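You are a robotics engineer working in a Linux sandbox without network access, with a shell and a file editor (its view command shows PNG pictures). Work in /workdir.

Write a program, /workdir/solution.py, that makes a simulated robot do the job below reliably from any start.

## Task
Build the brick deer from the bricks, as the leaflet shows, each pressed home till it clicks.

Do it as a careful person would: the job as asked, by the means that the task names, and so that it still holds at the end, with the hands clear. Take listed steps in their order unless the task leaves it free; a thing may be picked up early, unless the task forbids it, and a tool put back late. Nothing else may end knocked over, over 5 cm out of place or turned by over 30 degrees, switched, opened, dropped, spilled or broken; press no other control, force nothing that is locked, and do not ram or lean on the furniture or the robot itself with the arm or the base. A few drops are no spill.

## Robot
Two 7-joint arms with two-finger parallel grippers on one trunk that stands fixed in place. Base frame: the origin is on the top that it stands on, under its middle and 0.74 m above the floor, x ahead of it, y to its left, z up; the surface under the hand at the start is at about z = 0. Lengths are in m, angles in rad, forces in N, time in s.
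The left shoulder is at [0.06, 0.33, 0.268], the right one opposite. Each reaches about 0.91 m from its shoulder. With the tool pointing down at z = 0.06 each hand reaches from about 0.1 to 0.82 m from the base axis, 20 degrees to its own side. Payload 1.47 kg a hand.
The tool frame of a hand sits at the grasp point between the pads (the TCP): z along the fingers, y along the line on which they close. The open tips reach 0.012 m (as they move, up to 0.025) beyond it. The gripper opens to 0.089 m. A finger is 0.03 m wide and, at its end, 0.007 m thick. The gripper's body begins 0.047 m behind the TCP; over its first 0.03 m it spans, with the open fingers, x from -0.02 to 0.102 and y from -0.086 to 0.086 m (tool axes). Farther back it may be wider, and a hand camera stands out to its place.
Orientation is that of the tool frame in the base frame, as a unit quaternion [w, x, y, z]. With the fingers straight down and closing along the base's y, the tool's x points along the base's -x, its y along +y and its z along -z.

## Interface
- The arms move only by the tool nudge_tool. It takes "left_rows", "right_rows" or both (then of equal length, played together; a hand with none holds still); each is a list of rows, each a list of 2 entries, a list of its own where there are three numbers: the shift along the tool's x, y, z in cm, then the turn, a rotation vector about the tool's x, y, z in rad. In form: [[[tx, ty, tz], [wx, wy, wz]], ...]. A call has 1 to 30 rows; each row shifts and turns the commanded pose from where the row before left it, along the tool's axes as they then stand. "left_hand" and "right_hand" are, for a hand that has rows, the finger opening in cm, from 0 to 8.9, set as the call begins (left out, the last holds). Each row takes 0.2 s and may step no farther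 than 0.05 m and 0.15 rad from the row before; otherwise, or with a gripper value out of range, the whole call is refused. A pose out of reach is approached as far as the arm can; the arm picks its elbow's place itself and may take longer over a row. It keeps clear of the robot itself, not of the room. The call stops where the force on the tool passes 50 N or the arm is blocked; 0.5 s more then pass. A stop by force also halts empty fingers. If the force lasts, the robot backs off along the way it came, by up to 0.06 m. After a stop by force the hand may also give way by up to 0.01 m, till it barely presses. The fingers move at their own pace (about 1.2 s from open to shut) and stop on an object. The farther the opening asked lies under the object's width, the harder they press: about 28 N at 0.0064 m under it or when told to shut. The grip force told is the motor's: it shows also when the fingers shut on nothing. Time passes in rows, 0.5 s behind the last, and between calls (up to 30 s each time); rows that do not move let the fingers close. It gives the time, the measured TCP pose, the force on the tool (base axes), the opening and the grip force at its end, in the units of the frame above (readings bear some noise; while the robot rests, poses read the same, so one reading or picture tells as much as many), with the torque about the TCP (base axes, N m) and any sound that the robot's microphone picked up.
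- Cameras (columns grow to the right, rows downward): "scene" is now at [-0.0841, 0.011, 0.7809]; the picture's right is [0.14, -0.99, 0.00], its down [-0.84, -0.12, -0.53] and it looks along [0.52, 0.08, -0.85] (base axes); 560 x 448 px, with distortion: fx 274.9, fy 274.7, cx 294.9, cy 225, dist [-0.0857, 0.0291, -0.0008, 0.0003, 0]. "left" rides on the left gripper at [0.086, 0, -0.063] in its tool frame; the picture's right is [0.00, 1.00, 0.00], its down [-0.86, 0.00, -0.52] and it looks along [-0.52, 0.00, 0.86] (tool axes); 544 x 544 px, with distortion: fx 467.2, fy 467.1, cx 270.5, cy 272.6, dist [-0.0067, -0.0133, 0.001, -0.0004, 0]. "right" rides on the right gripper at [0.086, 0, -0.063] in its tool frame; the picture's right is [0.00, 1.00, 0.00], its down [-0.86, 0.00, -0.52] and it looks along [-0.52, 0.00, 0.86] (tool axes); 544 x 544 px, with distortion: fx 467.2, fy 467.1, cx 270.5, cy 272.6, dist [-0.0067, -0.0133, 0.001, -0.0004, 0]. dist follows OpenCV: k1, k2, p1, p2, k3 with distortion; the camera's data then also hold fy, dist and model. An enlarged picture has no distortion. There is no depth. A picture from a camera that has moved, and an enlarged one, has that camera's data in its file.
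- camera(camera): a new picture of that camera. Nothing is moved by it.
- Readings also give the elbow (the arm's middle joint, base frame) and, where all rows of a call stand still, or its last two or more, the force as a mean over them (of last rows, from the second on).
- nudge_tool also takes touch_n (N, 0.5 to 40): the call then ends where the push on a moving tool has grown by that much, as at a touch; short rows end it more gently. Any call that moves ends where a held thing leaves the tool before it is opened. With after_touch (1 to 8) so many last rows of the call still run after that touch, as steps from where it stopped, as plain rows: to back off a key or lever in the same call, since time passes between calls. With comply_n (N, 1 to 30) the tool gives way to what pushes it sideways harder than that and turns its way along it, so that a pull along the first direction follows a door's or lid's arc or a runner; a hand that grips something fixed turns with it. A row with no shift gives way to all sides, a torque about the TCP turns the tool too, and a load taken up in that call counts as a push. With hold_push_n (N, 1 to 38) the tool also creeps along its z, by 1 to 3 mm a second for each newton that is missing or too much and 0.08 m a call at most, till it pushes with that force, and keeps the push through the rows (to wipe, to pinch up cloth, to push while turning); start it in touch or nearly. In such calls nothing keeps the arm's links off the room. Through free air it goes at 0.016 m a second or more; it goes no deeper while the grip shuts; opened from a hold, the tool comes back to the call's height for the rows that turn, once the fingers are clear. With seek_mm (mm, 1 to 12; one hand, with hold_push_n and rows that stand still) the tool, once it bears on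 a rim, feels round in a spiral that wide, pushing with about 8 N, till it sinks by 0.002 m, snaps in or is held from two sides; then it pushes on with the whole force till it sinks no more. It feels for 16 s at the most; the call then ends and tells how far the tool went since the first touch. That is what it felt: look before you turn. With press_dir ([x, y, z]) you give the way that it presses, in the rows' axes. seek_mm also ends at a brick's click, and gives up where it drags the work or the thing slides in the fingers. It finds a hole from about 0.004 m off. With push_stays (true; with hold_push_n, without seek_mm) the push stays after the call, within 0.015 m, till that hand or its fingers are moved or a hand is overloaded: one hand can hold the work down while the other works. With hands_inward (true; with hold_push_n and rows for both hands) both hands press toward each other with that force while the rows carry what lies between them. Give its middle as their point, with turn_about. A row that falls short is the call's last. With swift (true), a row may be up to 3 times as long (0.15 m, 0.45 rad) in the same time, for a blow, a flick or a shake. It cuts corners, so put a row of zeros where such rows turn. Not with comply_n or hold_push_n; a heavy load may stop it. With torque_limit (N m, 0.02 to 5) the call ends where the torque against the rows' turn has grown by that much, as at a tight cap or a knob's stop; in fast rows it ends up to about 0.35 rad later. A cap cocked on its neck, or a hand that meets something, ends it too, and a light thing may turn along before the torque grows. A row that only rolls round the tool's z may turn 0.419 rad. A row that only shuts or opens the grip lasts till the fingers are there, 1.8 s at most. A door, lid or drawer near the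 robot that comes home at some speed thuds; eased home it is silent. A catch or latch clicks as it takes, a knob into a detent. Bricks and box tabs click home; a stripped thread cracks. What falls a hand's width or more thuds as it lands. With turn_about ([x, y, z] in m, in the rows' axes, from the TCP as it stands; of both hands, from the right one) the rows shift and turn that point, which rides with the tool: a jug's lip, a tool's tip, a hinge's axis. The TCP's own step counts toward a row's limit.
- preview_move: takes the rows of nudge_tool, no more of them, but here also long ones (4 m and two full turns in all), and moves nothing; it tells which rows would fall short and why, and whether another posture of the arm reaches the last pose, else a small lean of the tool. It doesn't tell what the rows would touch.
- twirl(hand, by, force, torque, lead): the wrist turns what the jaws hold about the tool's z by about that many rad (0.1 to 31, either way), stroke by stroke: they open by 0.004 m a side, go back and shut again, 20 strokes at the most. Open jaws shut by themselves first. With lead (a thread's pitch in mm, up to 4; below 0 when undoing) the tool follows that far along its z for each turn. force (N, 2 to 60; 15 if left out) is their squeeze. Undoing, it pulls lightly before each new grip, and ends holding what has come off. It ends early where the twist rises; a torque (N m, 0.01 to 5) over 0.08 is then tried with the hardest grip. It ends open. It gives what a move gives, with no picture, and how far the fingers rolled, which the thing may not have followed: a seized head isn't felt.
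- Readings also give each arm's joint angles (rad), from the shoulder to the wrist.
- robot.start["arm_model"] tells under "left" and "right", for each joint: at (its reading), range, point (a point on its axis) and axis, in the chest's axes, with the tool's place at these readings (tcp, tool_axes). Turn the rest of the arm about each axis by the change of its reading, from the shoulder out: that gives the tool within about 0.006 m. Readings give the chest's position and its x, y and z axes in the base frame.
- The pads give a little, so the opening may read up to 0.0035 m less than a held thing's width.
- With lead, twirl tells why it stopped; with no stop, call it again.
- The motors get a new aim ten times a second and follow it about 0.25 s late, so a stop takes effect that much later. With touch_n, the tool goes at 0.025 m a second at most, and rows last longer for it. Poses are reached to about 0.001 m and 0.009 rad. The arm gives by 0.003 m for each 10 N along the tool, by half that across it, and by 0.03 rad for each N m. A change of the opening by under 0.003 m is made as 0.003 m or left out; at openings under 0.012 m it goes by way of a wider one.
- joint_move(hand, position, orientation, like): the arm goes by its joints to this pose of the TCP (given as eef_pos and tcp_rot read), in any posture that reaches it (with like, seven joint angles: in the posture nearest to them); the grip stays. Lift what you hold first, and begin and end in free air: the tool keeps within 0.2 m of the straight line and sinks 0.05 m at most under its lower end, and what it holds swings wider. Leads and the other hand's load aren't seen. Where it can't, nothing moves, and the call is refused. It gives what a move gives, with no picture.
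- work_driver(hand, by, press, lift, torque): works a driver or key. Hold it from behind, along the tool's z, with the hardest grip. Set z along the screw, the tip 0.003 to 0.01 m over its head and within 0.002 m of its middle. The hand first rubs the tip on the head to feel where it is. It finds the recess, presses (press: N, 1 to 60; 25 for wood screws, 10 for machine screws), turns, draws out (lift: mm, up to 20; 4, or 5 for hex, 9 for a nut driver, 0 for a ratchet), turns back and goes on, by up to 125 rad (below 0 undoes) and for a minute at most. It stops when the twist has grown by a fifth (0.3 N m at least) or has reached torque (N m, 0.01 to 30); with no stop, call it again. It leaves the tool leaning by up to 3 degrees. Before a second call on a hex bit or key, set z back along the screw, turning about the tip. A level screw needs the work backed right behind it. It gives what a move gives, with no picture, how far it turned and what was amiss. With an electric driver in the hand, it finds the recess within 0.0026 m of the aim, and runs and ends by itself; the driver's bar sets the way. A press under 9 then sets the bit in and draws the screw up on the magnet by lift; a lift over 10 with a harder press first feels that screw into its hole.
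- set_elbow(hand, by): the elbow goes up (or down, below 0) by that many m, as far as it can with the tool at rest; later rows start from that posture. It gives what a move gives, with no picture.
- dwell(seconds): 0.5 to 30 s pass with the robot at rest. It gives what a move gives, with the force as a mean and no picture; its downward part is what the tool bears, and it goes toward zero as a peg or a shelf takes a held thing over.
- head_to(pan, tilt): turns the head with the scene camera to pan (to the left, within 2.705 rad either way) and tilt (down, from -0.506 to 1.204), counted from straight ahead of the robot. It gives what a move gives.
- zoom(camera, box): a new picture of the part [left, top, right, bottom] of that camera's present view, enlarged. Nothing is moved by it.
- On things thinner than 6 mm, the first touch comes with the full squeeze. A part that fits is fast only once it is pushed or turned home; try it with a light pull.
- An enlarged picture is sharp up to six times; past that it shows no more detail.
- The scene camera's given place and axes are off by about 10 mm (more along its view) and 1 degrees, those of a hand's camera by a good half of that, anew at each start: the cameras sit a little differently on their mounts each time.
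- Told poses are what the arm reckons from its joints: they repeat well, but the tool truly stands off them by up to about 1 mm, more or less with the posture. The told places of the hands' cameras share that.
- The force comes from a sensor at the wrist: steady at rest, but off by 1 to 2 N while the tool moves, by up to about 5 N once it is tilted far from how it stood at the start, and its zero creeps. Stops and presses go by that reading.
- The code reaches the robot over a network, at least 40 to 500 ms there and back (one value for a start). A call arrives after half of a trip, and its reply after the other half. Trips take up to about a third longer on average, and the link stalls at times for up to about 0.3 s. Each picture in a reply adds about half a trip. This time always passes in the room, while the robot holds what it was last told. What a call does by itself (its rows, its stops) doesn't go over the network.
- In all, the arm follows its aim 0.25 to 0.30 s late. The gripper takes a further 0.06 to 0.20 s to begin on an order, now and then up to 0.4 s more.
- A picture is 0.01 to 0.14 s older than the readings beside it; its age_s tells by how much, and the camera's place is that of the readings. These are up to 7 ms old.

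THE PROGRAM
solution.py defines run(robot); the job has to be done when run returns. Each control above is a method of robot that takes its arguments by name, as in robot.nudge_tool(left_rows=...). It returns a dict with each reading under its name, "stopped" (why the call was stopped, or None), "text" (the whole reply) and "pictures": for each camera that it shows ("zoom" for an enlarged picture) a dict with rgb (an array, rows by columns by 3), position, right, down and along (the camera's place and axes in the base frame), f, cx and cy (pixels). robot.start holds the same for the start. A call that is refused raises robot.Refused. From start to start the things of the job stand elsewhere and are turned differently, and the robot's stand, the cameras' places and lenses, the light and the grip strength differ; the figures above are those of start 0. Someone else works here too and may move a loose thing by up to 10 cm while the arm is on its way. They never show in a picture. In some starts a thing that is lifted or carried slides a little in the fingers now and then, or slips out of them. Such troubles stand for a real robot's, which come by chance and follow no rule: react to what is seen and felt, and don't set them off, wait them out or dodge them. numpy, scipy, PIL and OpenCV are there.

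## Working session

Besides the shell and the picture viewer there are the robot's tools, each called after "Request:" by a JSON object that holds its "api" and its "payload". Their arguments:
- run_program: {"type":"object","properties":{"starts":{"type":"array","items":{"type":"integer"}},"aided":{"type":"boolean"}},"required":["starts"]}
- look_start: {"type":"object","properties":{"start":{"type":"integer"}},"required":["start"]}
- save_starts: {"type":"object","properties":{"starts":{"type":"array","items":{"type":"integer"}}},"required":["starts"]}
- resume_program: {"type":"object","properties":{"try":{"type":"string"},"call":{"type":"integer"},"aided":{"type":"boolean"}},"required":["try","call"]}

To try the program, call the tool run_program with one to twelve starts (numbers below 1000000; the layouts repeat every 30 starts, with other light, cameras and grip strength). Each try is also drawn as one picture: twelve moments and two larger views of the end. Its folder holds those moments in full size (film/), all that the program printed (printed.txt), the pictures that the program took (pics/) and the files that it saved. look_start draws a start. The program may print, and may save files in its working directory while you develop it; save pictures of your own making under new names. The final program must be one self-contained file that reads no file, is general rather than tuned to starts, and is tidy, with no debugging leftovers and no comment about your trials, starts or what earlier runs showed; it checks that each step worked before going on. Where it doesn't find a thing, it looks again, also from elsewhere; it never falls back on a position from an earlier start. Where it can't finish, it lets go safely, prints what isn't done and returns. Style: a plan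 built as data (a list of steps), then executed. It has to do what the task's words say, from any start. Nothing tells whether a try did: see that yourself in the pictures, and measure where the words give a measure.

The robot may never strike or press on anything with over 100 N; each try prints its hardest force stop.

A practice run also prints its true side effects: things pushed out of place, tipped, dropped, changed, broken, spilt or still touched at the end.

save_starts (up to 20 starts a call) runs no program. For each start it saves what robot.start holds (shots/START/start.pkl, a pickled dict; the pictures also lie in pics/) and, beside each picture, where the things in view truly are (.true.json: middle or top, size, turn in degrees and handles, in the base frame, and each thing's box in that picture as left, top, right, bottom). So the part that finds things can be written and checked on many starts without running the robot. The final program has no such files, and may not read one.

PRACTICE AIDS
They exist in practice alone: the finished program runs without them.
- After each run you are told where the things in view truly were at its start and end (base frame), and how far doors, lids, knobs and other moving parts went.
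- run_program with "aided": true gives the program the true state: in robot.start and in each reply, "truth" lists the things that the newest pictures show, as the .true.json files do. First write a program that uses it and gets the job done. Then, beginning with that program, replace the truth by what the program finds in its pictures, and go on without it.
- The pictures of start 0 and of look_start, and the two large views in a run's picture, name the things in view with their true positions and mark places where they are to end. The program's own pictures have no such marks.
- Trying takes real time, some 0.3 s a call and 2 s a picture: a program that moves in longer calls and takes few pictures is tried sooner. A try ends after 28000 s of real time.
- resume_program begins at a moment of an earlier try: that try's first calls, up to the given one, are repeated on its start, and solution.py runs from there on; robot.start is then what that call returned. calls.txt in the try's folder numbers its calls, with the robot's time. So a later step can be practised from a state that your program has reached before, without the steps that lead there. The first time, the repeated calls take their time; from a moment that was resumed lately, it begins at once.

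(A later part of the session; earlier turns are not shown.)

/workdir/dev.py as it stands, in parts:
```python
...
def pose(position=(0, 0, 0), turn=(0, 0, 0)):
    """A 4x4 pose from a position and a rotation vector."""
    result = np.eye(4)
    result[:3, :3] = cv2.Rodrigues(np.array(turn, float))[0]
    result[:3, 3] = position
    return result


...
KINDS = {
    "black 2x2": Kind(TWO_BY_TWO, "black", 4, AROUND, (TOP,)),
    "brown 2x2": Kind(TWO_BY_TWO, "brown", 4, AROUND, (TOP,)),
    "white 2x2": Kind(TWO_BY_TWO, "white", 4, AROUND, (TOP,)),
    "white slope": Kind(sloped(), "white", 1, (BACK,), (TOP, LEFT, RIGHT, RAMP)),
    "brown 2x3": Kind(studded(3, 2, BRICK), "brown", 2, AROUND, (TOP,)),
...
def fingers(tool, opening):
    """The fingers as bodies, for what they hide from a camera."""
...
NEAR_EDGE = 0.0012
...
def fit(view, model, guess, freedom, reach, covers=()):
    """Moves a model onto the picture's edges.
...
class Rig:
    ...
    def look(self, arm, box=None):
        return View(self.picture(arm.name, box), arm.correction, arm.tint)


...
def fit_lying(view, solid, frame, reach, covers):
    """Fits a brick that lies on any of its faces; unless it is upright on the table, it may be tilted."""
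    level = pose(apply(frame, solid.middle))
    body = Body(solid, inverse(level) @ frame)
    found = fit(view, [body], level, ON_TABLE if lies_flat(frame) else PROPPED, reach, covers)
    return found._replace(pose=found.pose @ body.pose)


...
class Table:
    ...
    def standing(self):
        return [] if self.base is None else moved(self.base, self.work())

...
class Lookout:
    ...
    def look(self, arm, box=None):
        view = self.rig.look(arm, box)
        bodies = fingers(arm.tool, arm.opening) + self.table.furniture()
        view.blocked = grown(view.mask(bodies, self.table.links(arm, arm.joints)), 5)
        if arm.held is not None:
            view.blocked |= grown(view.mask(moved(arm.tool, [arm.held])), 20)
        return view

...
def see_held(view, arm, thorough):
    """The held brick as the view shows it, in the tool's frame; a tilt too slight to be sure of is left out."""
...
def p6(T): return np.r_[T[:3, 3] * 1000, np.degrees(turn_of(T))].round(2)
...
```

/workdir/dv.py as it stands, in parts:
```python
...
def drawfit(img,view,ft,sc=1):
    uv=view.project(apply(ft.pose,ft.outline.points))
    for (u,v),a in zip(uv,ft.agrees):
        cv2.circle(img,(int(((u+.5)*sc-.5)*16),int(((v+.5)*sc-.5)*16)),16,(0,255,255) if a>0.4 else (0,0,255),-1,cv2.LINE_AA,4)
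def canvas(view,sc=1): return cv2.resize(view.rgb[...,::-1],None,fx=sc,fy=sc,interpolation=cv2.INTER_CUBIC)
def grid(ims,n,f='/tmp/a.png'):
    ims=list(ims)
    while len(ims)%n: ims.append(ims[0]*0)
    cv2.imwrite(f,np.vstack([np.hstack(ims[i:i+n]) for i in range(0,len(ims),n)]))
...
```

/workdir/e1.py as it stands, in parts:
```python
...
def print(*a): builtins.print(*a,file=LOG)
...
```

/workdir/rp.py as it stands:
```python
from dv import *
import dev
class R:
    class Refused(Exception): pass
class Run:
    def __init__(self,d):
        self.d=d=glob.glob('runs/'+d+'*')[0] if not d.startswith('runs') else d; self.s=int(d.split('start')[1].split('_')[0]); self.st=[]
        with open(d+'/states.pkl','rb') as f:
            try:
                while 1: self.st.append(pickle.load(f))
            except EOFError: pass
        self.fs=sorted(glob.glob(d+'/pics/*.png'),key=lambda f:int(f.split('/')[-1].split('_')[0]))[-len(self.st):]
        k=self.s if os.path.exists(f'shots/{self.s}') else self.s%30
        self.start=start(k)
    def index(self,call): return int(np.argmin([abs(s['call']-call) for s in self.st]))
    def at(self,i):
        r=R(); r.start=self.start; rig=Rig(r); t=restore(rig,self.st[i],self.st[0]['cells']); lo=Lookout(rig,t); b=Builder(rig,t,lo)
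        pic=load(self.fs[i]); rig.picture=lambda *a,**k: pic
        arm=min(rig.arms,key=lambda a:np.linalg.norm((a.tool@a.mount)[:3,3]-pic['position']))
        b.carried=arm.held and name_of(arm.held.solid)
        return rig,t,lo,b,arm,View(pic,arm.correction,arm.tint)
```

Request:
{"api": "run_program", "payload": {"starts": [132,133,134,135,136,137,138,139,140,141,152,158]}}

```text
start 132: the program ran to its end; ended at 1421 s after 791 calls; force stops 0; side effects: none; picture: runs/037_start132/film.png
truly, at the start (base frame, m): green base plate middle [0.201, -0.08, 0.005], turned -22.0 degrees; black two-by-two brick middle [0.078, 0.181, 0.012], turned -46.0 degrees; black two-by-two brick middle [0.595, 0.365, 0.012], turned 169.0 degrees; brown two-by-two brick middle [0.296, 0.207, 0.012], turned 58.0 degrees; brown two-by-two brick middle [0.513, 0.15, 0.012], turned -125.0 degrees; brown two-by-six brick middle [0.37, -0.015, 0.012], turned 113.0 degrees; white two-by-two sloped brick middle [0.188, 0.125, 0.012], turned -39.0 degrees; white two-by-two brick middle [0.194, 0.37, 0.012], turned -64.0 degrees; brown two-by-two brick middle [0.408, 0.392, 0.012], turned 13.0 degrees; brown two-by-three brick middle [0.489, 0.062, 0.012], turned 115.0 degrees; brown two-by-four building plate middle [0.412, 0.112, 0.005], turned -94.0 degrees; beige one-by-two brick middle [0.252, 0.347, 0.012], turned 88.0 degrees; beige one-by-two brick middle [0.275, 0.037, 0.012], turned -148.0 degrees; beige one-by-four building plate middle [0.112, 0.107, 0.005], turned 160.0 degrees; beige one-by-four building plate middle [0.348, 0.292, 0.005], turned 0.0 degrees; leaflet middle [0.51, -0.141, 0.133], turned -135.0 degrees
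truly, at the end (base frame, m): green base plate middle [0.194, -0.082, 0.005], turned -23.0 degrees; black two-by-two brick middle [0.224, -0.095, 0.018], turned -23.0 degrees; black two-by-two brick middle [0.165, -0.069, 0.018], turned -23.0 degrees; brown two-by-two brick middle [0.224, -0.095, 0.037], turned -113.0 degrees; brown two-by-six brick middle [0.194, -0.082, 0.057], turned 157.0 degrees; white two-by-two sloped brick middle [0.223, -0.095, 0.076], turned 157.0 degrees; brown two-by-two brick middle [0.165, -0.07, 0.037], turned -113.0 degrees; brown two-by-three brick middle [0.157, -0.067, 0.114], turned -23.0 degrees; brown two-by-four building plate middle [0.165, -0.07, 0.127], turned 67.0 degrees; beige one-by-two brick middle [0.155, -0.092, 0.14], turned 157.0 degrees; beige one-by-two brick middle [0.174, -0.048, 0.14], turned 156.0 degrees; beige one-by-four building plate middle [0.155, -0.092, 0.152], turned 156.0 degrees; beige one-by-four building plate middle [0.174, -0.048, 0.153], turned 156.0 degrees
The deer is built.

start 133: the program ran to its end; ended at 975 s after 650 calls; force stops 0; side effects: none; picture: runs/037_start133/film.png
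truly, at the start (base frame, m): green base plate middle [0.473, -0.078, 0.005], turned -178.0 degrees; black two-by-two brick middle [0.243, 0.169, 0.012], turned -46.0 degrees; black two-by-two brick middle [0.771, -0.004, 0.012], turned -126.0 degrees; brown two-by-two brick middle [0.393, 0.17, 0.012], turned 53.0 degrees; brown two-by-two brick middle [0.722, -0.218, 0.012], turned 67.0 degrees; brown two-by-six brick middle [0.302, -0.082, 0.012], turned -36.0 degrees; white two-by-two sloped brick middle [0.891, -0.204, 0.012], turned 79.0 degrees; white two-by-two brick middle [0.809, -0.085, 0.012], turned -123.0 degrees; brown two-by-two brick middle [0.678, -0.149, 0.012], turned -126.0 degrees; brown two-by-three brick middle [0.55, 0.019, 0.012], turned 44.0 degrees; brown two-by-four building plate middle [0.195, -0.043, 0.005], turned 82.0 degrees; beige one-by-two brick middle [0.676, -0.041, 0.012], turned -150.0 degrees; beige one-by-two brick middle [0.49, 0.077, 0.012], turned 12.0 degrees; beige one-by-four building plate middle [0.466, 0.158, 0.005], turned 96.0 degrees; beige one-by-four building plate middle [0.64, 0.194, 0.005], turned -158.0 degrees; leaflet middle [0.446, -0.335, 0.133], turned -172.0 degrees
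truly, at the end (base frame, m): green base plate middle [0.46, -0.085, 0.005], turned -178.0 degrees; black two-by-two brick middle [0.492, -0.084, 0.018], turned 2.0 degrees; black two-by-two brick middle [0.428, -0.085, 0.018], turned 2.0 degrees; brown two-by-two brick middle [0.428, -0.086, 0.037], turned 92.0 degrees; brown two-by-two brick middle [0.492, -0.084, 0.095], turned 2.0 degrees; brown two-by-six brick middle [0.46, -0.085, 0.057], turned 2.0 degrees; white two-by-two sloped brick middle [0.428, -0.086, 0.076], turned 2.0 degrees; white two-by-two brick middle [0.492, -0.084, 0.076], turned 92.0 degrees; brown two-by-two brick middle [0.492, -0.084, 0.037], turned -178.0 degrees; brown two-by-three brick middle [0.5, -0.084, 0.114], turned 2.0 degrees; brown two-by-four building plate middle [0.492, -0.084, 0.127], turned -88.0 degrees; beige one-by-two brick middle [0.491, -0.06, 0.14], turned -178.0 degrees; beige one-by-two brick middle [0.492, -0.108, 0.14], turned -178.0 degrees; beige one-by-four building plate middle [0.492, -0.108, 0.153], turned 2.0 degrees; beige one-by-four building plate middle [0.491, -0.06, 0.153], turned -179.0 degrees
right antler's top: the beige 1x4 plate is not where it was
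The deer is built.

start 134: the program ran to its end; ended at 1022 s after 701 calls; force stops 0; side effects: none; picture: runs/037_start134/film.png
truly, at the start (base frame, m): green base plate middle [0.349, 0.333, 0.005], turned 65.0 degrees; black two-by-two brick middle [0.032, 0.155, 0.012], turned 167.0 degrees; black two-by-two brick middle [0.415, 0.243, 0.012], turned 106.0 degrees; brown two-by-two brick middle [0.148, -0.009, 0.012], turned -130.0 degrees; brown two-by-two brick middle [0.699, 0.191, 0.012], turned -94.0 degrees; brown two-by-six brick middle [0.467, 0.164, 0.012], turned 95.0 degrees; white two-by-two sloped brick middle [0.352, 0.152, 0.012], turned 123.0 degrees; white two-by-two brick middle [0.49, 0.302, 0.012], turned 19.0 degrees; brown two-by-two brick middle [0.659, 0.382, 0.012], turned -19.0 degrees; brown two-by-three brick middle [0.635, 0.527, 0.012], turned 125.0 degrees; brown two-by-four building plate middle [0.281, 0.027, 0.005], turned 143.0 degrees; beige one-by-two brick middle [0.3, 0.547, 0.012], turned 65.0 degrees; beige one-by-two brick middle [0.137, 0.144, 0.012], turned 86.0 degrees; beige one-by-four building plate middle [0.276, 0.126, 0.005], turned -60.0 degrees; beige one-by-four building plate middle [0.605, 0.257, 0.005], turned -126.0 degrees; leaflet middle [0.541, -0.063, 0.133], turned -144.0 degrees
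truly, at the end (base frame, m): green base plate middle [0.334, 0.333, 0.005], turned 65.0 degrees; black two-by-two brick middle [0.347, 0.362, 0.018], turned 155.0 degrees; black two-by-two brick middle [0.32, 0.304, 0.018], turned -115.0 degrees; brown two-by-two brick middle [0.347, 0.362, 0.037], turned 155.0 degrees; brown two-by-two brick middle [0.347, 0.363, 0.095], turned -25.0 degrees; brown two-by-six brick middle [0.334, 0.333, 0.057], turned 65.0 degrees; white two-by-two sloped brick middle [0.32, 0.305, 0.076], turned 65.0 degrees; white two-by-two brick middle [0.347, 0.363, 0.076], turned -25.0 degrees; brown two-by-two brick middle [0.32, 0.304, 0.037], turned -115.0 degrees; brown two-by-three brick middle [0.35, 0.37, 0.114], turned 65.0 degrees; brown two-by-four building plate middle [0.346, 0.363, 0.127], turned 155.0 degrees; beige one-by-two brick middle [0.368, 0.353, 0.14], turned 65.0 degrees; beige one-by-two brick middle [0.325, 0.373, 0.14], turned 65.0 degrees; beige one-by-four building plate middle [0.324, 0.373, 0.153], turned 65.0 degrees; beige one-by-four building plate middle [0.368, 0.353, 0.153], turned 65.0 degrees
left antler's stem: the way down is not clear
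The deer is built.

start 135: the program ran to its end; ended at 1170 s after 772 calls; force stops 0; side effects: none; picture: runs/037_start135/film.png
truly, at the start (base frame, m): green base plate middle [0.285, 0.231, 0.005], turned -130.0 degrees; black two-by-two brick middle [0.47, 0.141, 0.012], turned -108.0 degrees; black two-by-two brick middle [0.677, 0.145, 0.012], turned 113.0 degrees; brown two-by-two brick middle [0.012, 0.193, 0.012], turned 10.0 degrees; brown two-by-two brick middle [0.444, 0.522, 0.012], turned -22.0 degrees; brown two-by-six brick middle [0.165, -0.063, 0.012], turned 106.0 degrees; white two-by-two sloped brick middle [0.336, 0.073, 0.012], turned -57.0 degrees; white two-by-two brick middle [0.555, 0.512, 0.012], turned -150.0 degrees; brown two-by-two brick middle [0.3, 0.404, 0.012], turned -122.0 degrees; brown two-by-three brick middle [0.451, 0.345, 0.012], turned -34.0 degrees; brown two-by-four building plate middle [0.233, 0.06, 0.005], turned -144.0 degrees; beige one-by-two brick middle [0.652, 0.464, 0.012], turned 11.0 degrees; beige one-by-two brick middle [0.294, -0.012, 0.012], turned -36.0 degrees; beige one-by-four building plate middle [0.401, 0.12, 0.005], turned -28.0 degrees; beige one-by-four building plate middle [0.366, 0.345, 0.005], turned 140.0 degrees; leaflet middle [0.502, -0.074, 0.133], turned -142.0 degrees
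truly, at the end (base frame, m): green base plate middle [0.274, 0.227, 0.005], turned -130.0 degrees; black two-by-two brick middle [0.254, 0.202, 0.018], turned -40.0 degrees; black two-by-two brick middle [0.295, 0.251, 0.018], turned -130.0 degrees; brown two-by-two brick middle [0.295, 0.251, 0.095], turned 50.0 degrees; brown two-by-two brick middle [0.254, 0.202, 0.037], turned 50.0 degrees; brown two-by-six brick middle [0.274, 0.227, 0.057], turned 50.0 degrees; white two-by-two sloped brick middle [0.254, 0.202, 0.076], turned 50.0 degrees; white two-by-two brick middle [0.295, 0.251, 0.076], turned 140.0 degrees; brown two-by-two brick middle [0.295, 0.251, 0.037], turned -130.0 degrees; brown two-by-three brick middle [0.3, 0.258, 0.114], turned -130.0 degrees; brown two-by-four building plate middle [0.295, 0.252, 0.127], turned 140.0 degrees; beige one-by-two brick middle [0.276, 0.267, 0.14], turned 50.0 degrees; beige one-by-two brick middle [0.313, 0.236, 0.14], turned 50.0 degrees; beige one-by-four building plate middle [0.313, 0.236, 0.153], turned 50.0 degrees; beige one-by-four building plate middle [0.276, 0.267, 0.152], turned 50.0 degrees
The deer is built.

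start 136: the program ran to its end; ended at 952 s after 644 calls; force stops 0; side effects: none; picture: runs/037_start136/film.png
truly, at the start (base frame, m): green base plate middle [0.312, -0.015, 0.005], turned 98.0 degrees; black two-by-two brick middle [0.286, -0.288, 0.012], turned -138.0 degrees; black two-by-two brick middle [0.425, 0.102, 0.012], turned -152.0 degrees; brown two-by-two brick middle [0.469, -0.157, 0.012], turned 3.0 degrees; brown two-by-two brick middle [0.164, 0.107, 0.012], turned 142.0 degrees; brown two-by-six brick middle [0.427, -0.239, 0.012], turned -134.0 degrees; white two-by-two sloped brick middle [0.488, 0.252, 0.012], turned -180.0 degrees; white two-by-two brick middle [0.348, 0.188, 0.012], turned 84.0 degrees; brown two-by-two brick middle [0.414, 0.024, 0.012], turned 37.0 degrees; brown two-by-three brick middle [0.355, 0.339, 0.012], turned 116.0 degrees; brown two-by-four building plate middle [0.174, -0.271, 0.005], turned 111.0 degrees; beige one-by-two brick middle [0.173, 0.04, 0.012], turned 107.0 degrees; beige one-by-two brick middle [0.264, -0.203, 0.012], turned 179.0 degrees; beige one-by-four building plate middle [0.372, -0.373, 0.005], turned -91.0 degrees; beige one-by-four building plate middle [0.196, -0.102, 0.005], turned -13.0 degrees; leaflet middle [0.644, -0.043, 0.133], turned -90.0 degrees
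truly, at the end (base frame, m): green base plate middle [0.304, -0.007, 0.005], turned 97.0 degrees; black two-by-two brick middle [0.3, 0.025, 0.018], turned 97.0 degrees; black two-by-two brick middle [0.308, -0.039, 0.018], turned -173.0 degrees; brown two-by-two brick middle [0.3, 0.025, 0.037], turned -173.0 degrees; brown two-by-two brick middle [0.3, 0.025, 0.095], turned -83.0 degrees; brown two-by-six brick middle [0.304, -0.007, 0.057], turned 97.0 degrees; white two-by-two sloped brick middle [0.308, -0.039, 0.076], turned 97.0 degrees; white two-by-two brick middle [0.3, 0.025, 0.076], turned -83.0 degrees; brown two-by-two brick middle [0.308, -0.039, 0.037], turned 7.0 degrees; brown two-by-three brick middle [0.298, 0.033, 0.114], turned -83.0 degrees; brown two-by-four building plate middle [0.299, 0.025, 0.127], turned -173.0 degrees; beige one-by-two brick middle [0.276, 0.022, 0.14], turned 97.0 degrees; beige one-by-two brick middle [0.323, 0.028, 0.14], turned 97.0 degrees; beige one-by-four building plate middle [0.275, 0.022, 0.153], turned -83.0 degrees; beige one-by-four building plate middle [0.323, 0.028, 0.153], turned -83.0 degrees
left antler's top: the beige 1x4 plate is not where it was
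The deer is built.

start 137: the program ran to its end; ended at 1225 s after 715 calls; force stops 0; side effects: none; picture: runs/037_start137/film.png
truly, at the start (base frame, m): green base plate middle [0.398, -0.082, 0.005], turned -83.0 degrees; black two-by-two brick middle [0.607, 0.086, 0.012], turned 25.0 degrees; black two-by-two brick middle [0.249, -0.033, 0.012], turned 17.0 degrees; brown two-by-two brick middle [0.423, 0.176, 0.012], turned -89.0 degrees; brown two-by-two brick middle [0.22, 0.128, 0.012], turned -63.0 degrees; brown two-by-six brick middle [0.684, 0.213, 0.012], turned -4.0 degrees; white two-by-two sloped brick middle [0.109, -0.184, 0.012], turned 155.0 degrees; white two-by-two brick middle [0.246, -0.13, 0.012], turned -46.0 degrees; brown two-by-two brick middle [0.163, 0.115, 0.012], turned 170.0 degrees; brown two-by-three brick middle [0.024, 0.15, 0.012], turned -143.0 degrees; brown two-by-four building plate middle [0.738, -0.07, 0.005], turned -29.0 degrees; beige one-by-two brick middle [0.297, 0.105, 0.012], turned -99.0 degrees; beige one-by-two brick middle [0.547, -0.122, 0.012], turned -45.0 degrees; beige one-by-four building plate middle [0.651, -0.094, 0.005], turned 123.0 degrees; beige one-by-four building plate middle [0.094, -0.017, 0.005], turned -87.0 degrees; leaflet middle [0.376, 0.34, 0.133], turned -7.0 degrees
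truly, at the end (base frame, m): green base plate middle [0.388, -0.084, 0.005], turned -84.0 degrees; black two-by-two brick middle [0.391, -0.116, 0.018], turned -84.0 degrees; black two-by-two brick middle [0.385, -0.052, 0.018], turned -84.0 degrees; brown two-by-two brick middle [0.384, -0.052, 0.095], turned -174.0 degrees; brown two-by-two brick middle [0.391, -0.116, 0.037], turned -84.0 degrees; brown two-by-six brick middle [0.388, -0.084, 0.057], turned 96.0 degrees; white two-by-two sloped brick middle [0.391, -0.116, 0.076], turned 96.0 degrees; white two-by-two brick middle [0.384, -0.052, 0.076], turned 96.0 degrees; brown two-by-two brick middle [0.385, -0.052, 0.037], turned 96.0 degrees; brown two-by-three brick middle [0.383, -0.044, 0.114], turned -84.0 degrees; brown two-by-four building plate middle [0.384, -0.052, 0.127], turned 6.0 degrees; beige one-by-two brick middle [0.407, -0.05, 0.14], turned 96.0 degrees; beige one-by-two brick middle [0.359, -0.055, 0.139], turned -84.0 degrees; beige one-by-four building plate middle [0.407, -0.05, 0.153], turned 96.0 degrees; beige one-by-four building plate middle [0.359, -0.055, 0.152], turned 96.0 degrees
neck: the brown 2x2 is not where it was
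brow: the right arm was stopped: stopped (right hand): the held thing left the tool; the commanded pose is now the measured one
brow: the brick is not in the right hand
The deer is built.

start 138: the program ran to its end; ended at 1127 s after 693 calls; force stops 0; side effects: none; picture: runs/037_start138/film.png
truly, at the start (base frame, m): green base plate middle [0.283, 0.302, 0.005], turned 127.0 degrees; black two-by-two brick middle [0.331, -0.033, 0.012], turned -147.0 degrees; black two-by-two brick middle [0.603, 0.336, 0.012], turned -57.0 degrees; brown two-by-two brick middle [0.273, 0.12, 0.012], turned -158.0 degrees; brown two-by-two brick middle [0.592, 0.487, 0.012], turned -129.0 degrees; brown two-by-six brick middle [0.068, 0.14, 0.012], turned -137.0 degrees; white two-by-two sloped brick middle [0.55, 0.244, 0.012], turned 143.0 degrees; white two-by-two brick middle [0.476, 0.357, 0.012], turned -15.0 degrees; brown two-by-two brick middle [0.333, 0.157, 0.012], turned -16.0 degrees; brown two-by-three brick middle [0.537, 0.547, 0.012], turned 140.0 degrees; brown two-by-four building plate middle [0.413, 0.215, 0.005], turned -95.0 degrees; beige one-by-two brick middle [0.412, 0.328, 0.012], turned 153.0 degrees; beige one-by-two brick middle [0.179, 0.235, 0.012], turned -19.0 degrees; beige one-by-four building plate middle [0.456, 0.144, 0.005], turned -11.0 degrees; beige one-by-four building plate middle [0.456, 0.438, 0.005], turned -56.0 degrees; leaflet middle [0.585, -0.022, 0.133], turned -137.0 degrees
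truly, at the end (base frame, m): green base plate middle [0.274, 0.295, 0.005], turned 126.0 degrees; black two-by-two brick middle [0.256, 0.321, 0.018], turned 36.0 degrees; black two-by-two brick middle [0.293, 0.269, 0.018], turned -144.0 degrees; brown two-by-two brick middle [0.256, 0.321, 0.037], turned -144.0 degrees; brown two-by-two brick middle [0.293, 0.269, 0.095], turned 126.0 degrees; brown two-by-six brick middle [0.274, 0.295, 0.057], turned 126.0 degrees; white two-by-two sloped brick middle [0.255, 0.321, 0.076], turned -54.0 degrees; white two-by-two brick middle [0.293, 0.269, 0.076], turned 36.0 degrees; brown two-by-two brick middle [0.293, 0.269, 0.037], turned 126.0 degrees; brown two-by-three brick middle [0.298, 0.262, 0.114], turned 126.0 degrees; brown two-by-four building plate middle [0.293, 0.269, 0.127], turned -144.0 degrees; beige one-by-two brick middle [0.273, 0.255, 0.14], turned 126.0 degrees; beige one-by-two brick middle [0.312, 0.283, 0.14], turned 126.0 degrees; beige one-by-four building plate middle [0.312, 0.283, 0.153], turned 126.0 degrees; beige one-by-four building plate middle [0.273, 0.255, 0.153], turned 126.0 degrees
tail: the work is not where it was
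tail: something lies where the white slope was to be laid
tail: something lies where the white slope was to be laid
The deer is built.

start 139: the program ran to its end; ended at 1126 s after 685 calls; force stops 0; side effects: none; picture: runs/037_start139/film.png
truly, at the start (base frame, m): green base plate middle [0.324, 0.373, 0.005], turned -137.0 degrees; black two-by-two brick middle [0.346, 0.15, 0.012], turned -27.0 degrees; black two-by-two brick middle [0.318, 0.543, 0.012], turned -3.0 degrees; brown two-by-two brick middle [0.148, 0.16, 0.012], turned -144.0 degrees; brown two-by-two brick middle [0.629, 0.394, 0.012], turned -50.0 degrees; brown two-by-six brick middle [0.494, 0.248, 0.012], turned 130.0 degrees; white two-by-two sloped brick middle [0.65, 0.478, 0.012], turned -29.0 degrees; white two-by-two brick middle [0.281, 0.181, 0.012], turned -37.0 degrees; brown two-by-two brick middle [0.639, 0.221, 0.012], turned 153.0 degrees; brown two-by-three brick middle [0.582, 0.344, 0.012], turned 115.0 degrees; brown two-by-four building plate middle [0.43, 0.101, 0.005], turned -51.0 degrees; beige one-by-two brick middle [0.562, 0.182, 0.012], turned 43.0 degrees; beige one-by-two brick middle [0.21, -0.048, 0.012], turned 7.0 degrees; beige one-by-four building plate middle [0.043, 0.205, 0.005], turned -134.0 degrees; beige one-by-four building plate middle [0.455, 0.428, 0.005], turned 73.0 degrees; leaflet middle [0.545, -0.052, 0.133], turned -140.0 degrees
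truly, at the end (base frame, m): green base plate middle [0.309, 0.37, 0.005], turned -138.0 degrees; black two-by-two brick middle [0.285, 0.349, 0.018], turned 42.0 degrees; black two-by-two brick middle [0.332, 0.392, 0.018], turned -138.0 degrees; brown two-by-two brick middle [0.332, 0.392, 0.095], turned 42.0 degrees; brown two-by-two brick middle [0.285, 0.349, 0.037], turned 132.0 degrees; brown two-by-six brick middle [0.308, 0.37, 0.057], turned 42.0 degrees; white two-by-two sloped brick middle [0.284, 0.349, 0.076], turned 42.0 degrees; white two-by-two brick middle [0.332, 0.392, 0.076], turned 42.0 degrees; brown two-by-two brick middle [0.332, 0.392, 0.037], turned -138.0 degrees; brown two-by-three brick middle [0.338, 0.397, 0.114], turned 42.0 degrees; brown two-by-four building plate middle [0.332, 0.392, 0.127], turned -48.0 degrees; beige one-by-two brick middle [0.348, 0.374, 0.14], turned 42.0 degrees; beige one-by-two brick middle [0.316, 0.41, 0.14], turned -138.0 degrees; beige one-by-four building plate middle [0.316, 0.41, 0.153], turned -138.0 degrees; beige one-by-four building plate middle [0.348, 0.374, 0.153], turned -138.0 degrees
The deer is built.

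start 140: the program ran to its end; ended at 978 s after 652 calls; force stops 0; side effects: none; picture: runs/037_start140/film.png
truly, at the start (base frame, m): green base plate middle [0.468, -0.032, 0.005], turned -93.0 degrees; black two-by-two brick middle [0.654, -0.195, 0.012], turned -85.0 degrees; black two-by-two brick middle [0.305, 0.167, 0.012], turned -72.0 degrees; brown two-by-two brick middle [0.804, -0.044, 0.012], turned 131.0 degrees; brown two-by-two brick middle [0.211, -0.081, 0.012], turned 51.0 degrees; brown two-by-six brick middle [0.413, 0.165, 0.012], turned -93.0 degrees; white two-by-two sloped brick middle [0.164, -0.163, 0.012], turned -172.0 degrees; white two-by-two brick middle [0.347, -0.303, 0.012], turned 96.0 degrees; brown two-by-two brick middle [0.105, 0.09, 0.012], turned 51.0 degrees; brown two-by-three brick middle [0.198, 0.139, 0.012], turned -170.0 degrees; brown two-by-four building plate middle [0.567, 0.141, 0.005], turned 97.0 degrees; beige one-by-two brick middle [0.325, -0.188, 0.012], turned 88.0 degrees; beige one-by-two brick middle [0.631, -0.122, 0.012], turned 171.0 degrees; beige one-by-four building plate middle [0.581, 0.041, 0.005], turned -117.0 degrees; beige one-by-four building plate middle [0.316, 0.013, 0.005], turned -156.0 degrees; leaflet middle [0.519, 0.346, 0.133], turned 4.0 degrees
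truly, at the end (base frame, m): green base plate middle [0.456, -0.032, 0.005], turned -92.0 degrees; black two-by-two brick middle [0.457, 0.0, 0.018], turned -2.0 degrees; black two-by-two brick middle [0.455, -0.064, 0.018], turned 88.0 degrees; brown two-by-two brick middle [0.457, 0.0, 0.095], turned -2.0 degrees; brown two-by-two brick middle [0.455, -0.064, 0.037], turned -2.0 degrees; brown two-by-six brick middle [0.456, -0.032, 0.057], turned -92.0 degrees; white two-by-two sloped brick middle [0.454, -0.064, 0.076], turned 88.0 degrees; white two-by-two brick middle [0.457, 0.0, 0.076], turned 178.0 degrees; brown two-by-two brick middle [0.457, 0.0, 0.037], turned -92.0 degrees; brown two-by-three brick middle [0.457, 0.008, 0.114], turned 88.0 degrees; brown two-by-four building plate middle [0.456, 0.0, 0.127], turned -2.0 degrees; beige one-by-two brick middle [0.48, -0.001, 0.14], turned -92.0 degrees; beige one-by-two brick middle [0.432, 0.001, 0.14], turned 87.0 degrees; beige one-by-four building plate middle [0.432, 0.001, 0.153], turned -92.0 degrees; beige one-by-four building plate middle [0.48, -0.001, 0.153], turned -92.0 degrees
hind hoof: the black 2x2 is not where it was
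The deer is built.

start 141: the program ran to its end; ended at 1308 s after 824 calls; force stops 0; side effects: none; picture: runs/037_start141/film.png
truly, at the start (base frame, m): green base plate middle [0.367, -0.019, 0.005], turned 80.0 degrees; black two-by-two brick middle [0.21, 0.071, 0.012], turned 7.0 degrees; black two-by-two brick middle [0.213, 0.14, 0.012], turned 162.0 degrees; brown two-by-two brick middle [0.182, -0.023, 0.012], turned -167.0 degrees; brown two-by-two brick middle [0.094, -0.026, 0.012], turned -74.0 degrees; brown two-by-six brick middle [0.076, -0.12, 0.012], turned 91.0 degrees; white two-by-two sloped brick middle [0.137, 0.116, 0.012], turned -95.0 degrees; white two-by-two brick middle [0.218, 0.394, 0.012], turned -91.0 degrees; brown two-by-two brick middle [0.077, 0.21, 0.012], turned -43.0 degrees; brown two-by-three brick middle [0.217, 0.237, 0.012], turned -153.0 degrees; brown two-by-four building plate middle [0.168, -0.098, 0.005], turned -143.0 degrees; beige one-by-two brick middle [0.322, 0.356, 0.012], turned 124.0 degrees; beige one-by-two brick middle [0.103, -0.2, 0.012], turned 29.0 degrees; beige one-by-four building plate middle [0.422, -0.157, 0.005], turned -130.0 degrees; beige one-by-four building plate middle [0.361, 0.156, 0.005], turned 165.0 degrees; leaflet middle [0.585, 0.0, 0.133], turned -90.0 degrees
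truly, at the end (base frame, m): green base plate middle [0.356, -0.016, 0.005], turned 81.0 degrees; black two-by-two brick middle [0.361, 0.016, 0.018], turned -99.0 degrees; brown two-by-two brick middle [0.351, -0.047, 0.037], turned 171.0 degrees; brown two-by-two brick middle [0.361, 0.016, 0.037], turned -9.0 degrees; brown two-by-six brick middle [0.356, -0.016, 0.057], turned 81.0 degrees; white two-by-two sloped brick middle [0.351, -0.047, 0.076], turned 81.0 degrees; white two-by-two brick middle [0.361, 0.016, 0.076], turned -9.0 degrees; brown two-by-two brick middle [0.36, 0.016, 0.095], turned 171.0 degrees; brown two-by-three brick middle [0.361, 0.024, 0.114], turned -99.0 degrees; brown two-by-four building plate middle [0.36, 0.016, 0.127], turned -9.0 degrees; beige one-by-two brick middle [0.384, 0.012, 0.14], turned -99.0 degrees; beige one-by-two brick middle [0.336, 0.02, 0.14], turned -99.0 degrees; beige one-by-four building plate middle [0.336, 0.02, 0.153], turned -99.0 degrees; beige one-by-four building plate middle [0.383, 0.012, 0.153], turned -99.0 degrees
front leg: the brown 2x2 is not where it was
neck: the brown 2x2 is not where it was
neck: the brown 2x2 is not where it was
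neck: the brown 2x2 is not where it was
neck: the brown 2x2 is not where it was
neck: the brown 2x2 is not where it was
neck: the brown 2x2 is not where it was
neck: the brown 2x2 is not where it was
The deer is built.

start 152: the program ran to its end; ended at 1077 s after 727 calls; force stops 0; side effects: none; picture: runs/037_start152/film.png
truly, at the start (base frame, m): green base plate middle [0.383, -0.16, 0.005], turned -158.0 degrees; black two-by-two brick middle [0.767, -0.128, 0.012], turned -64.0 degrees; black two-by-two brick middle [0.365, 0.126, 0.012], turned -140.0 degrees; brown two-by-two brick middle [0.441, 0.082, 0.012], turned 16.0 degrees; brown two-by-two brick middle [0.286, 0.051, 0.012], turned 71.0 degrees; brown two-by-six brick middle [0.559, 0.028, 0.012], turned -28.0 degrees; white two-by-two sloped brick middle [0.345, 0.065, 0.012], turned 85.0 degrees; white two-by-two brick middle [0.396, 0.009, 0.012], turned -173.0 degrees; brown two-by-two brick middle [0.163, 0.016, 0.012], turned -167.0 degrees; brown two-by-three brick middle [0.197, -0.244, 0.012], turned -138.0 degrees; brown two-by-four building plate middle [0.316, -0.035, 0.005], turned -71.0 degrees; beige one-by-two brick middle [0.206, 0.192, 0.012], turned 115.0 degrees; beige one-by-two brick middle [0.592, -0.146, 0.012], turned -52.0 degrees; beige one-by-four building plate middle [0.656, -0.003, 0.005], turned -48.0 degrees; beige one-by-four building plate middle [0.112, 0.159, 0.005], turned 67.0 degrees; leaflet middle [0.388, 0.343, 0.133], turned 2.0 degrees
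truly, at the end (base frame, m): green base plate middle [0.368, -0.164, 0.005], turned -157.0 degrees; black two-by-two brick middle [0.398, -0.151, 0.018], turned 113.0 degrees; black two-by-two brick middle [0.339, -0.176, 0.018], turned -67.0 degrees; brown two-by-two brick middle [0.339, -0.176, 0.037], turned 23.0 degrees; brown two-by-two brick middle [0.398, -0.151, 0.037], turned 113.0 degrees; brown two-by-six brick middle [0.368, -0.164, 0.057], turned 23.0 degrees; white two-by-two sloped brick middle [0.339, -0.176, 0.076], turned 23.0 degrees; white two-by-two brick middle [0.398, -0.151, 0.076], turned -157.0 degrees; brown two-by-two brick middle [0.398, -0.151, 0.095], turned -157.0 degrees; brown two-by-three brick middle [0.405, -0.148, 0.114], turned -157.0 degrees; brown two-by-four building plate middle [0.397, -0.151, 0.127], turned -67.0 degrees; beige one-by-two brick middle [0.388, -0.129, 0.14], turned -157.0 degrees; beige one-by-two brick middle [0.407, -0.173, 0.14], turned -157.0 degrees; beige one-by-four building plate middle [0.407, -0.173, 0.153], turned 23.0 degrees; beige one-by-four building plate middle [0.388, -0.129, 0.153], turned -157.0 degrees
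The deer is built.

start 158: the program ran to its end; ended at 1084 s after 758 calls; force stops 0; side effects: none; picture: runs/037_start158/film.png
truly, at the start (base frame, m): green base plate middle [0.283, 0.035, 0.005], turned -88.0 degrees; black two-by-two brick middle [0.162, 0.038, 0.012], turned -156.0 degrees; brown two-by-two brick middle [0.271, -0.157, 0.012], turned -74.0 degrees; brown two-by-two brick middle [0.184, 0.297, 0.012], turned 139.0 degrees; brown two-by-six brick middle [0.443, 0.057, 0.012], turned -83.0 degrees; white two-by-two sloped brick middle [0.544, 0.311, 0.012], turned -127.0 degrees; white two-by-two brick middle [0.381, 0.125, 0.012], turned -127.0 degrees; brown two-by-two brick middle [0.244, 0.321, 0.012], turned 37.0 degrees; brown two-by-three brick middle [0.387, 0.35, 0.012], turned -43.0 degrees; brown two-by-four building plate middle [0.359, -0.283, 0.005], turned 90.0 degrees; beige one-by-two brick middle [0.439, 0.147, 0.012], turned -141.0 degrees; beige one-by-two brick middle [0.124, -0.17, 0.012], turned 72.0 degrees; beige one-by-four building plate middle [0.182, -0.177, 0.005], turned -77.0 degrees; beige one-by-four building plate middle [0.172, 0.097, 0.005], turned 28.0 degrees; leaflet middle [0.626, 0.049, 0.133], turned -79.0 degrees; plastic cup middle [0.67, 0.53, 0.048], turned -90.0 degrees
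truly, at the end (base frame, m): green base plate middle [0.27, 0.033, 0.005], turned -86.0 degrees; black two-by-two brick middle [0.272, 0.001, 0.018], turned 94.0 degrees; black two-by-two brick middle [0.268, 0.064, 0.018], turned -176.0 degrees; brown two-by-two brick middle [0.272, 0.001, 0.037], turned 4.0 degrees; brown two-by-two brick middle [0.268, 0.065, 0.095], turned -86.0 degrees; brown two-by-six brick middle [0.27, 0.033, 0.057], turned -86.0 degrees; white two-by-two sloped brick middle [0.272, 0.001, 0.076], turned 94.0 degrees; white two-by-two brick middle [0.268, 0.065, 0.076], turned 94.0 degrees; brown two-by-two brick middle [0.268, 0.064, 0.037], turned 94.0 degrees; brown two-by-three brick middle [0.267, 0.073, 0.114], turned -86.0 degrees; brown two-by-four building plate middle [0.267, 0.065, 0.127], turned -176.0 degrees; beige one-by-two brick middle [0.291, 0.066, 0.14], turned 94.0 degrees; beige one-by-two brick middle [0.243, 0.063, 0.14], turned 94.0 degrees; beige one-by-four building plate middle [0.243, 0.063, 0.152], turned -86.0 degrees; beige one-by-four building plate middle [0.291, 0.066, 0.153], turned 94.0 degrees
The deer is built.
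```

```bash
cd /workdir; awk '/STEP neck/{f=1} /STEP head/{f=0} f' runs/037_start141/log.txt | grep -v "   press\|  at \|travel" | cut -c1-150 | head -48; echo; awk '/STEP tail/{f=1} /STEP chest/{f=0} f' runs/037_start138/log.txt | grep -v "   press\|  at \|travel" | cut -c1-150 | head -32
```

```text
STEP neck call 373
  survey right 0 1 known 5 green 0.0
  survey right 3 0 known 5 green 0.0
  survey left 0 0 known 5 green 0.0
  survey right 1 1 known 6 green 0.0
  survey right 1 3 known 7 green 0.0
 take brown 2x2 left [ -4.5  231.79   0.04  -0.01   0.    45.21] (0, 0, -1) to (0, 0, -1) lean -0.55 0.032 2.75
  survey left 1 2 known 7 green 0.0
SETBACK the brown 2x2 is not where it was
STEP neck call 404
  survey left 1 3 known 7 green 0.0
 take brown 2x2 left [ -6.62 232.78   0.01  -0.    -0.01  45.33] (0, 0, -1) to (0, 0, -1) lean -0.55 0.032 2.65
  survey left 1 3 known 7 green 0.0
SETBACK the brown 2x2 is not where it was
STEP neck call 414
  survey right 2 1 known 7 green 0.0
 take brown 2x2 left [ -4.51 232.68   0.01  -0.    -0.01  45.29] (0, 0, -1) to (0, 0, -1) lean -0.55 0.032 2.95
  survey left 1 3 known 7 green 0.0
SETBACK the brown 2x2 is not where it was
STEP neck call 431
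  survey right 0 1 known 6 green 0.0
  survey left 1 3 known 6 green 0.0
  survey right 2 2 known 7 green 0.0
 take brown 2x2 left [ -3.82 231.54   0.02  -0.     0.    45.14] (0, 0, -1) to (0, 0, -1) lean -0.55 0.032 3.14
  survey left 1 3 known 7 green 0.0
SETBACK the brown 2x2 is not where it was
STEP neck call 460
  survey right 2 0 known 7 green 0.0
 take brown 2x2 left [ -4.61 232.06   0.03   0.    -0.01  44.99] (0, 0, -1) to (0, 0, -1) lean -0.55 0.032 3.36
REFUSED [ 0.801 -0.574  0.028  1.553  0.25   2.615 -0.728] [ 1.6417 -0.7375 -0.2418  1.8367  0.3647  3.0267 -1.4723]
  survey left 1 2 known 7 green 0.0
SETBACK the brown 2x2 is not where it was
STEP neck call 478
  survey left 1 0 known 6 green 0.0
  survey left 2 1 known 7 green 0.0
 take brown 2x2 left [ -6.1  232.36   0.01   0.    -0.    45.41] (0, 0, -1) to (0, 0, -1) lean -0.55 0.032 3.32
  survey left 1 3 known 7 green 0.0
SETBACK the brown 2x2 is not where it was
STEP neck call 491
  survey left 1 2 known 7 green 0.0
 take brown 2x2 left [ -6.34 232.71   0.01  -0.    -0.01  45.52] (0, 0, -1) to (0, 0, -1) lean -0.55 0.032 3.3
  survey left 1 3 known 7 green 0.0
SETBACK the brown 2x2 is not where it was
STEP neck call 502
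  survey left 2 2 known 7 green 0.0
 take brown 2x2 left [ -6.61 232.37   0.02   0.    -0.01  45.03] (0, 0, -1) to (0, 0, -1) lean -0.4 0.032 4.31
  survey left 1 2 known 7 green 0.0
  moved by [-0.27 -0.53 -0.56] from survey [ 0.29 -0.45  0.6 ]

STEP tail call 240
 take white slope left [549.46 243.5   -0.12   0.     0.01 143.74] (0, 0, -1) to None lean 0.0 0.032 0.0
  survey left 2 2 known 8 green 0.0
  moved by [-0.09  0.21 -0.09] from survey [ 0.34 -0.12 -0.49]
  gripped 0.0316 [ 0.38  0.09  0.37 -0.14 -0.07 -0.03] [-0.6 -0.5  0.6]
  held [ 0.67  0.29 -0.81  0.01 -1.06 -0.17] 0.73
  survey left 1 3 known 7 green 0.0
  seat [1.57 1.09 0.01 0.26] 0.64
  held [ 3.79  0.71 -0.85  0.   -0.47  0.33] 0.48
  seat [-0.46  0.07  0.23 -0.01] 0.74
  held [ 0.36  0.31 -0.1  -0.   -0.86  0.15] 0.53
  seat [ 0.44 -0.08 -0.08  0.06] 0.76
  touch 8.63 [1.63 0.8 ] [-2.4  7.1 25.6]
  held [ 1.2  -0.18 -1.7  -0.03 -1.08  0.96] 0.46
  seat [-0.87  0.11 -0.31 -0.06] 0.75
  settle 6.28 [ 1.03 -0.01 -0.99]
  touch 4.05 [-0.61  1.21] [-1.7  2.1 16. ]
  held [ 0.45 -2.06 -0.46 -0.01 -1.17  0.1 ] 0.46
  seat [-0.85  1.37  1.04  0.13] 0.31
SETBACK the work is not where it was
STEP tail call 271
  base fit [280.72 293.81  -0.36   0.01   0.05 -53.26] 0.74 0.0
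 lay [321.58   5.63   0.     0.    -0.   134.57] (0, 0, -1) -0.0
  survey left 0 0 known 7 green 0.0
   HEARD 279 nudge_tool stopped in row 10 (left hand): the force on the tool changed by as much as was asked; the commanded pose now lies on the row's
  laid [ 1.31  0.01 -9.87  0.41  0.15  0.03] [-0.5 -0.3  0.5]
SETBACK something lies where the white slope was to be laid
STEP tail call 279
 lay [364.22  76.21   0.     0.    -0.   134.57] (0, 0, -1) -0.0
  survey left 0 2 known 7 green 0.0
   HEARD 285 nudge_tool stopped in row 10 (left hand): the force on the tool changed by as much as was asked; the commanded pose now lies on the row's
  laid [  0.35   0.24 -10.07   0.34   0.3    0.03] [-0.1 -0.1  0.3]
```

```bash
cd /workdir && cat > t47.py <<'E'
from rp import *
import dev
ims=[]
r=Run('runs/037_start141')
for i,s in enumerate(r.st):
    if 396<=s['call']<=404:
        rig,t,lo,b,arm,view=r.at(i); view=lo.look(arm); im=canvas(view).copy(); im[view.blocked]=im[view.blocked]*np.array([1,1,1.5]).clip(0,255)
        br=min(t.loose,key=lambda b:np.linalg.norm(b.pose[:2,3]-(0,.232)))
        f=fit_lying(view,KINDS[br.kind].solid,br.pose,.004,t.standing()); drawfit(im,view,f); print(s['call'],br.kind,p6(br.pose),p6(f.pose),f.support,len(f.agrees)); ims.append(cv2.resize(im,(400,400)))
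ims=ims[-2:]
r=Run('runs/037_start138')
for i,s in enumerate(r.st):
    if 250<=s['call']<=271 and s['held'][0] and 'zoom' in r.fs[i]:
        rig,t,lo,b,arm,view=r.at(i); im=canvas(view).copy(); h=see_held(view,arm,False); f=fit(view,[h],arm.tool,(1e-5,)*6,NEAR_EDGE,fingers(arm.tool,arm.opening)); drawfit(im,view,f); cv2.putText(im,str(s['call']),(2,24),0,.9,(0,255,255)); ims.append(cv2.resize(im,(400,400)))
grid(ims,4)
E
python3 t47.py
```

```text
402 brown 2x2 [ -4.5  231.79   0.04  -0.01   0.    45.21] [ -6.09 232.49   0.01  -0.01  -0.    45.53] 0.9461175255681014 28
404 brown 2x2 [ -4.5  231.79   0.04  -0.01   0.    45.21] [ -6.22 232.36   0.04  -0.01   0.    45.21] 0.0 8
```

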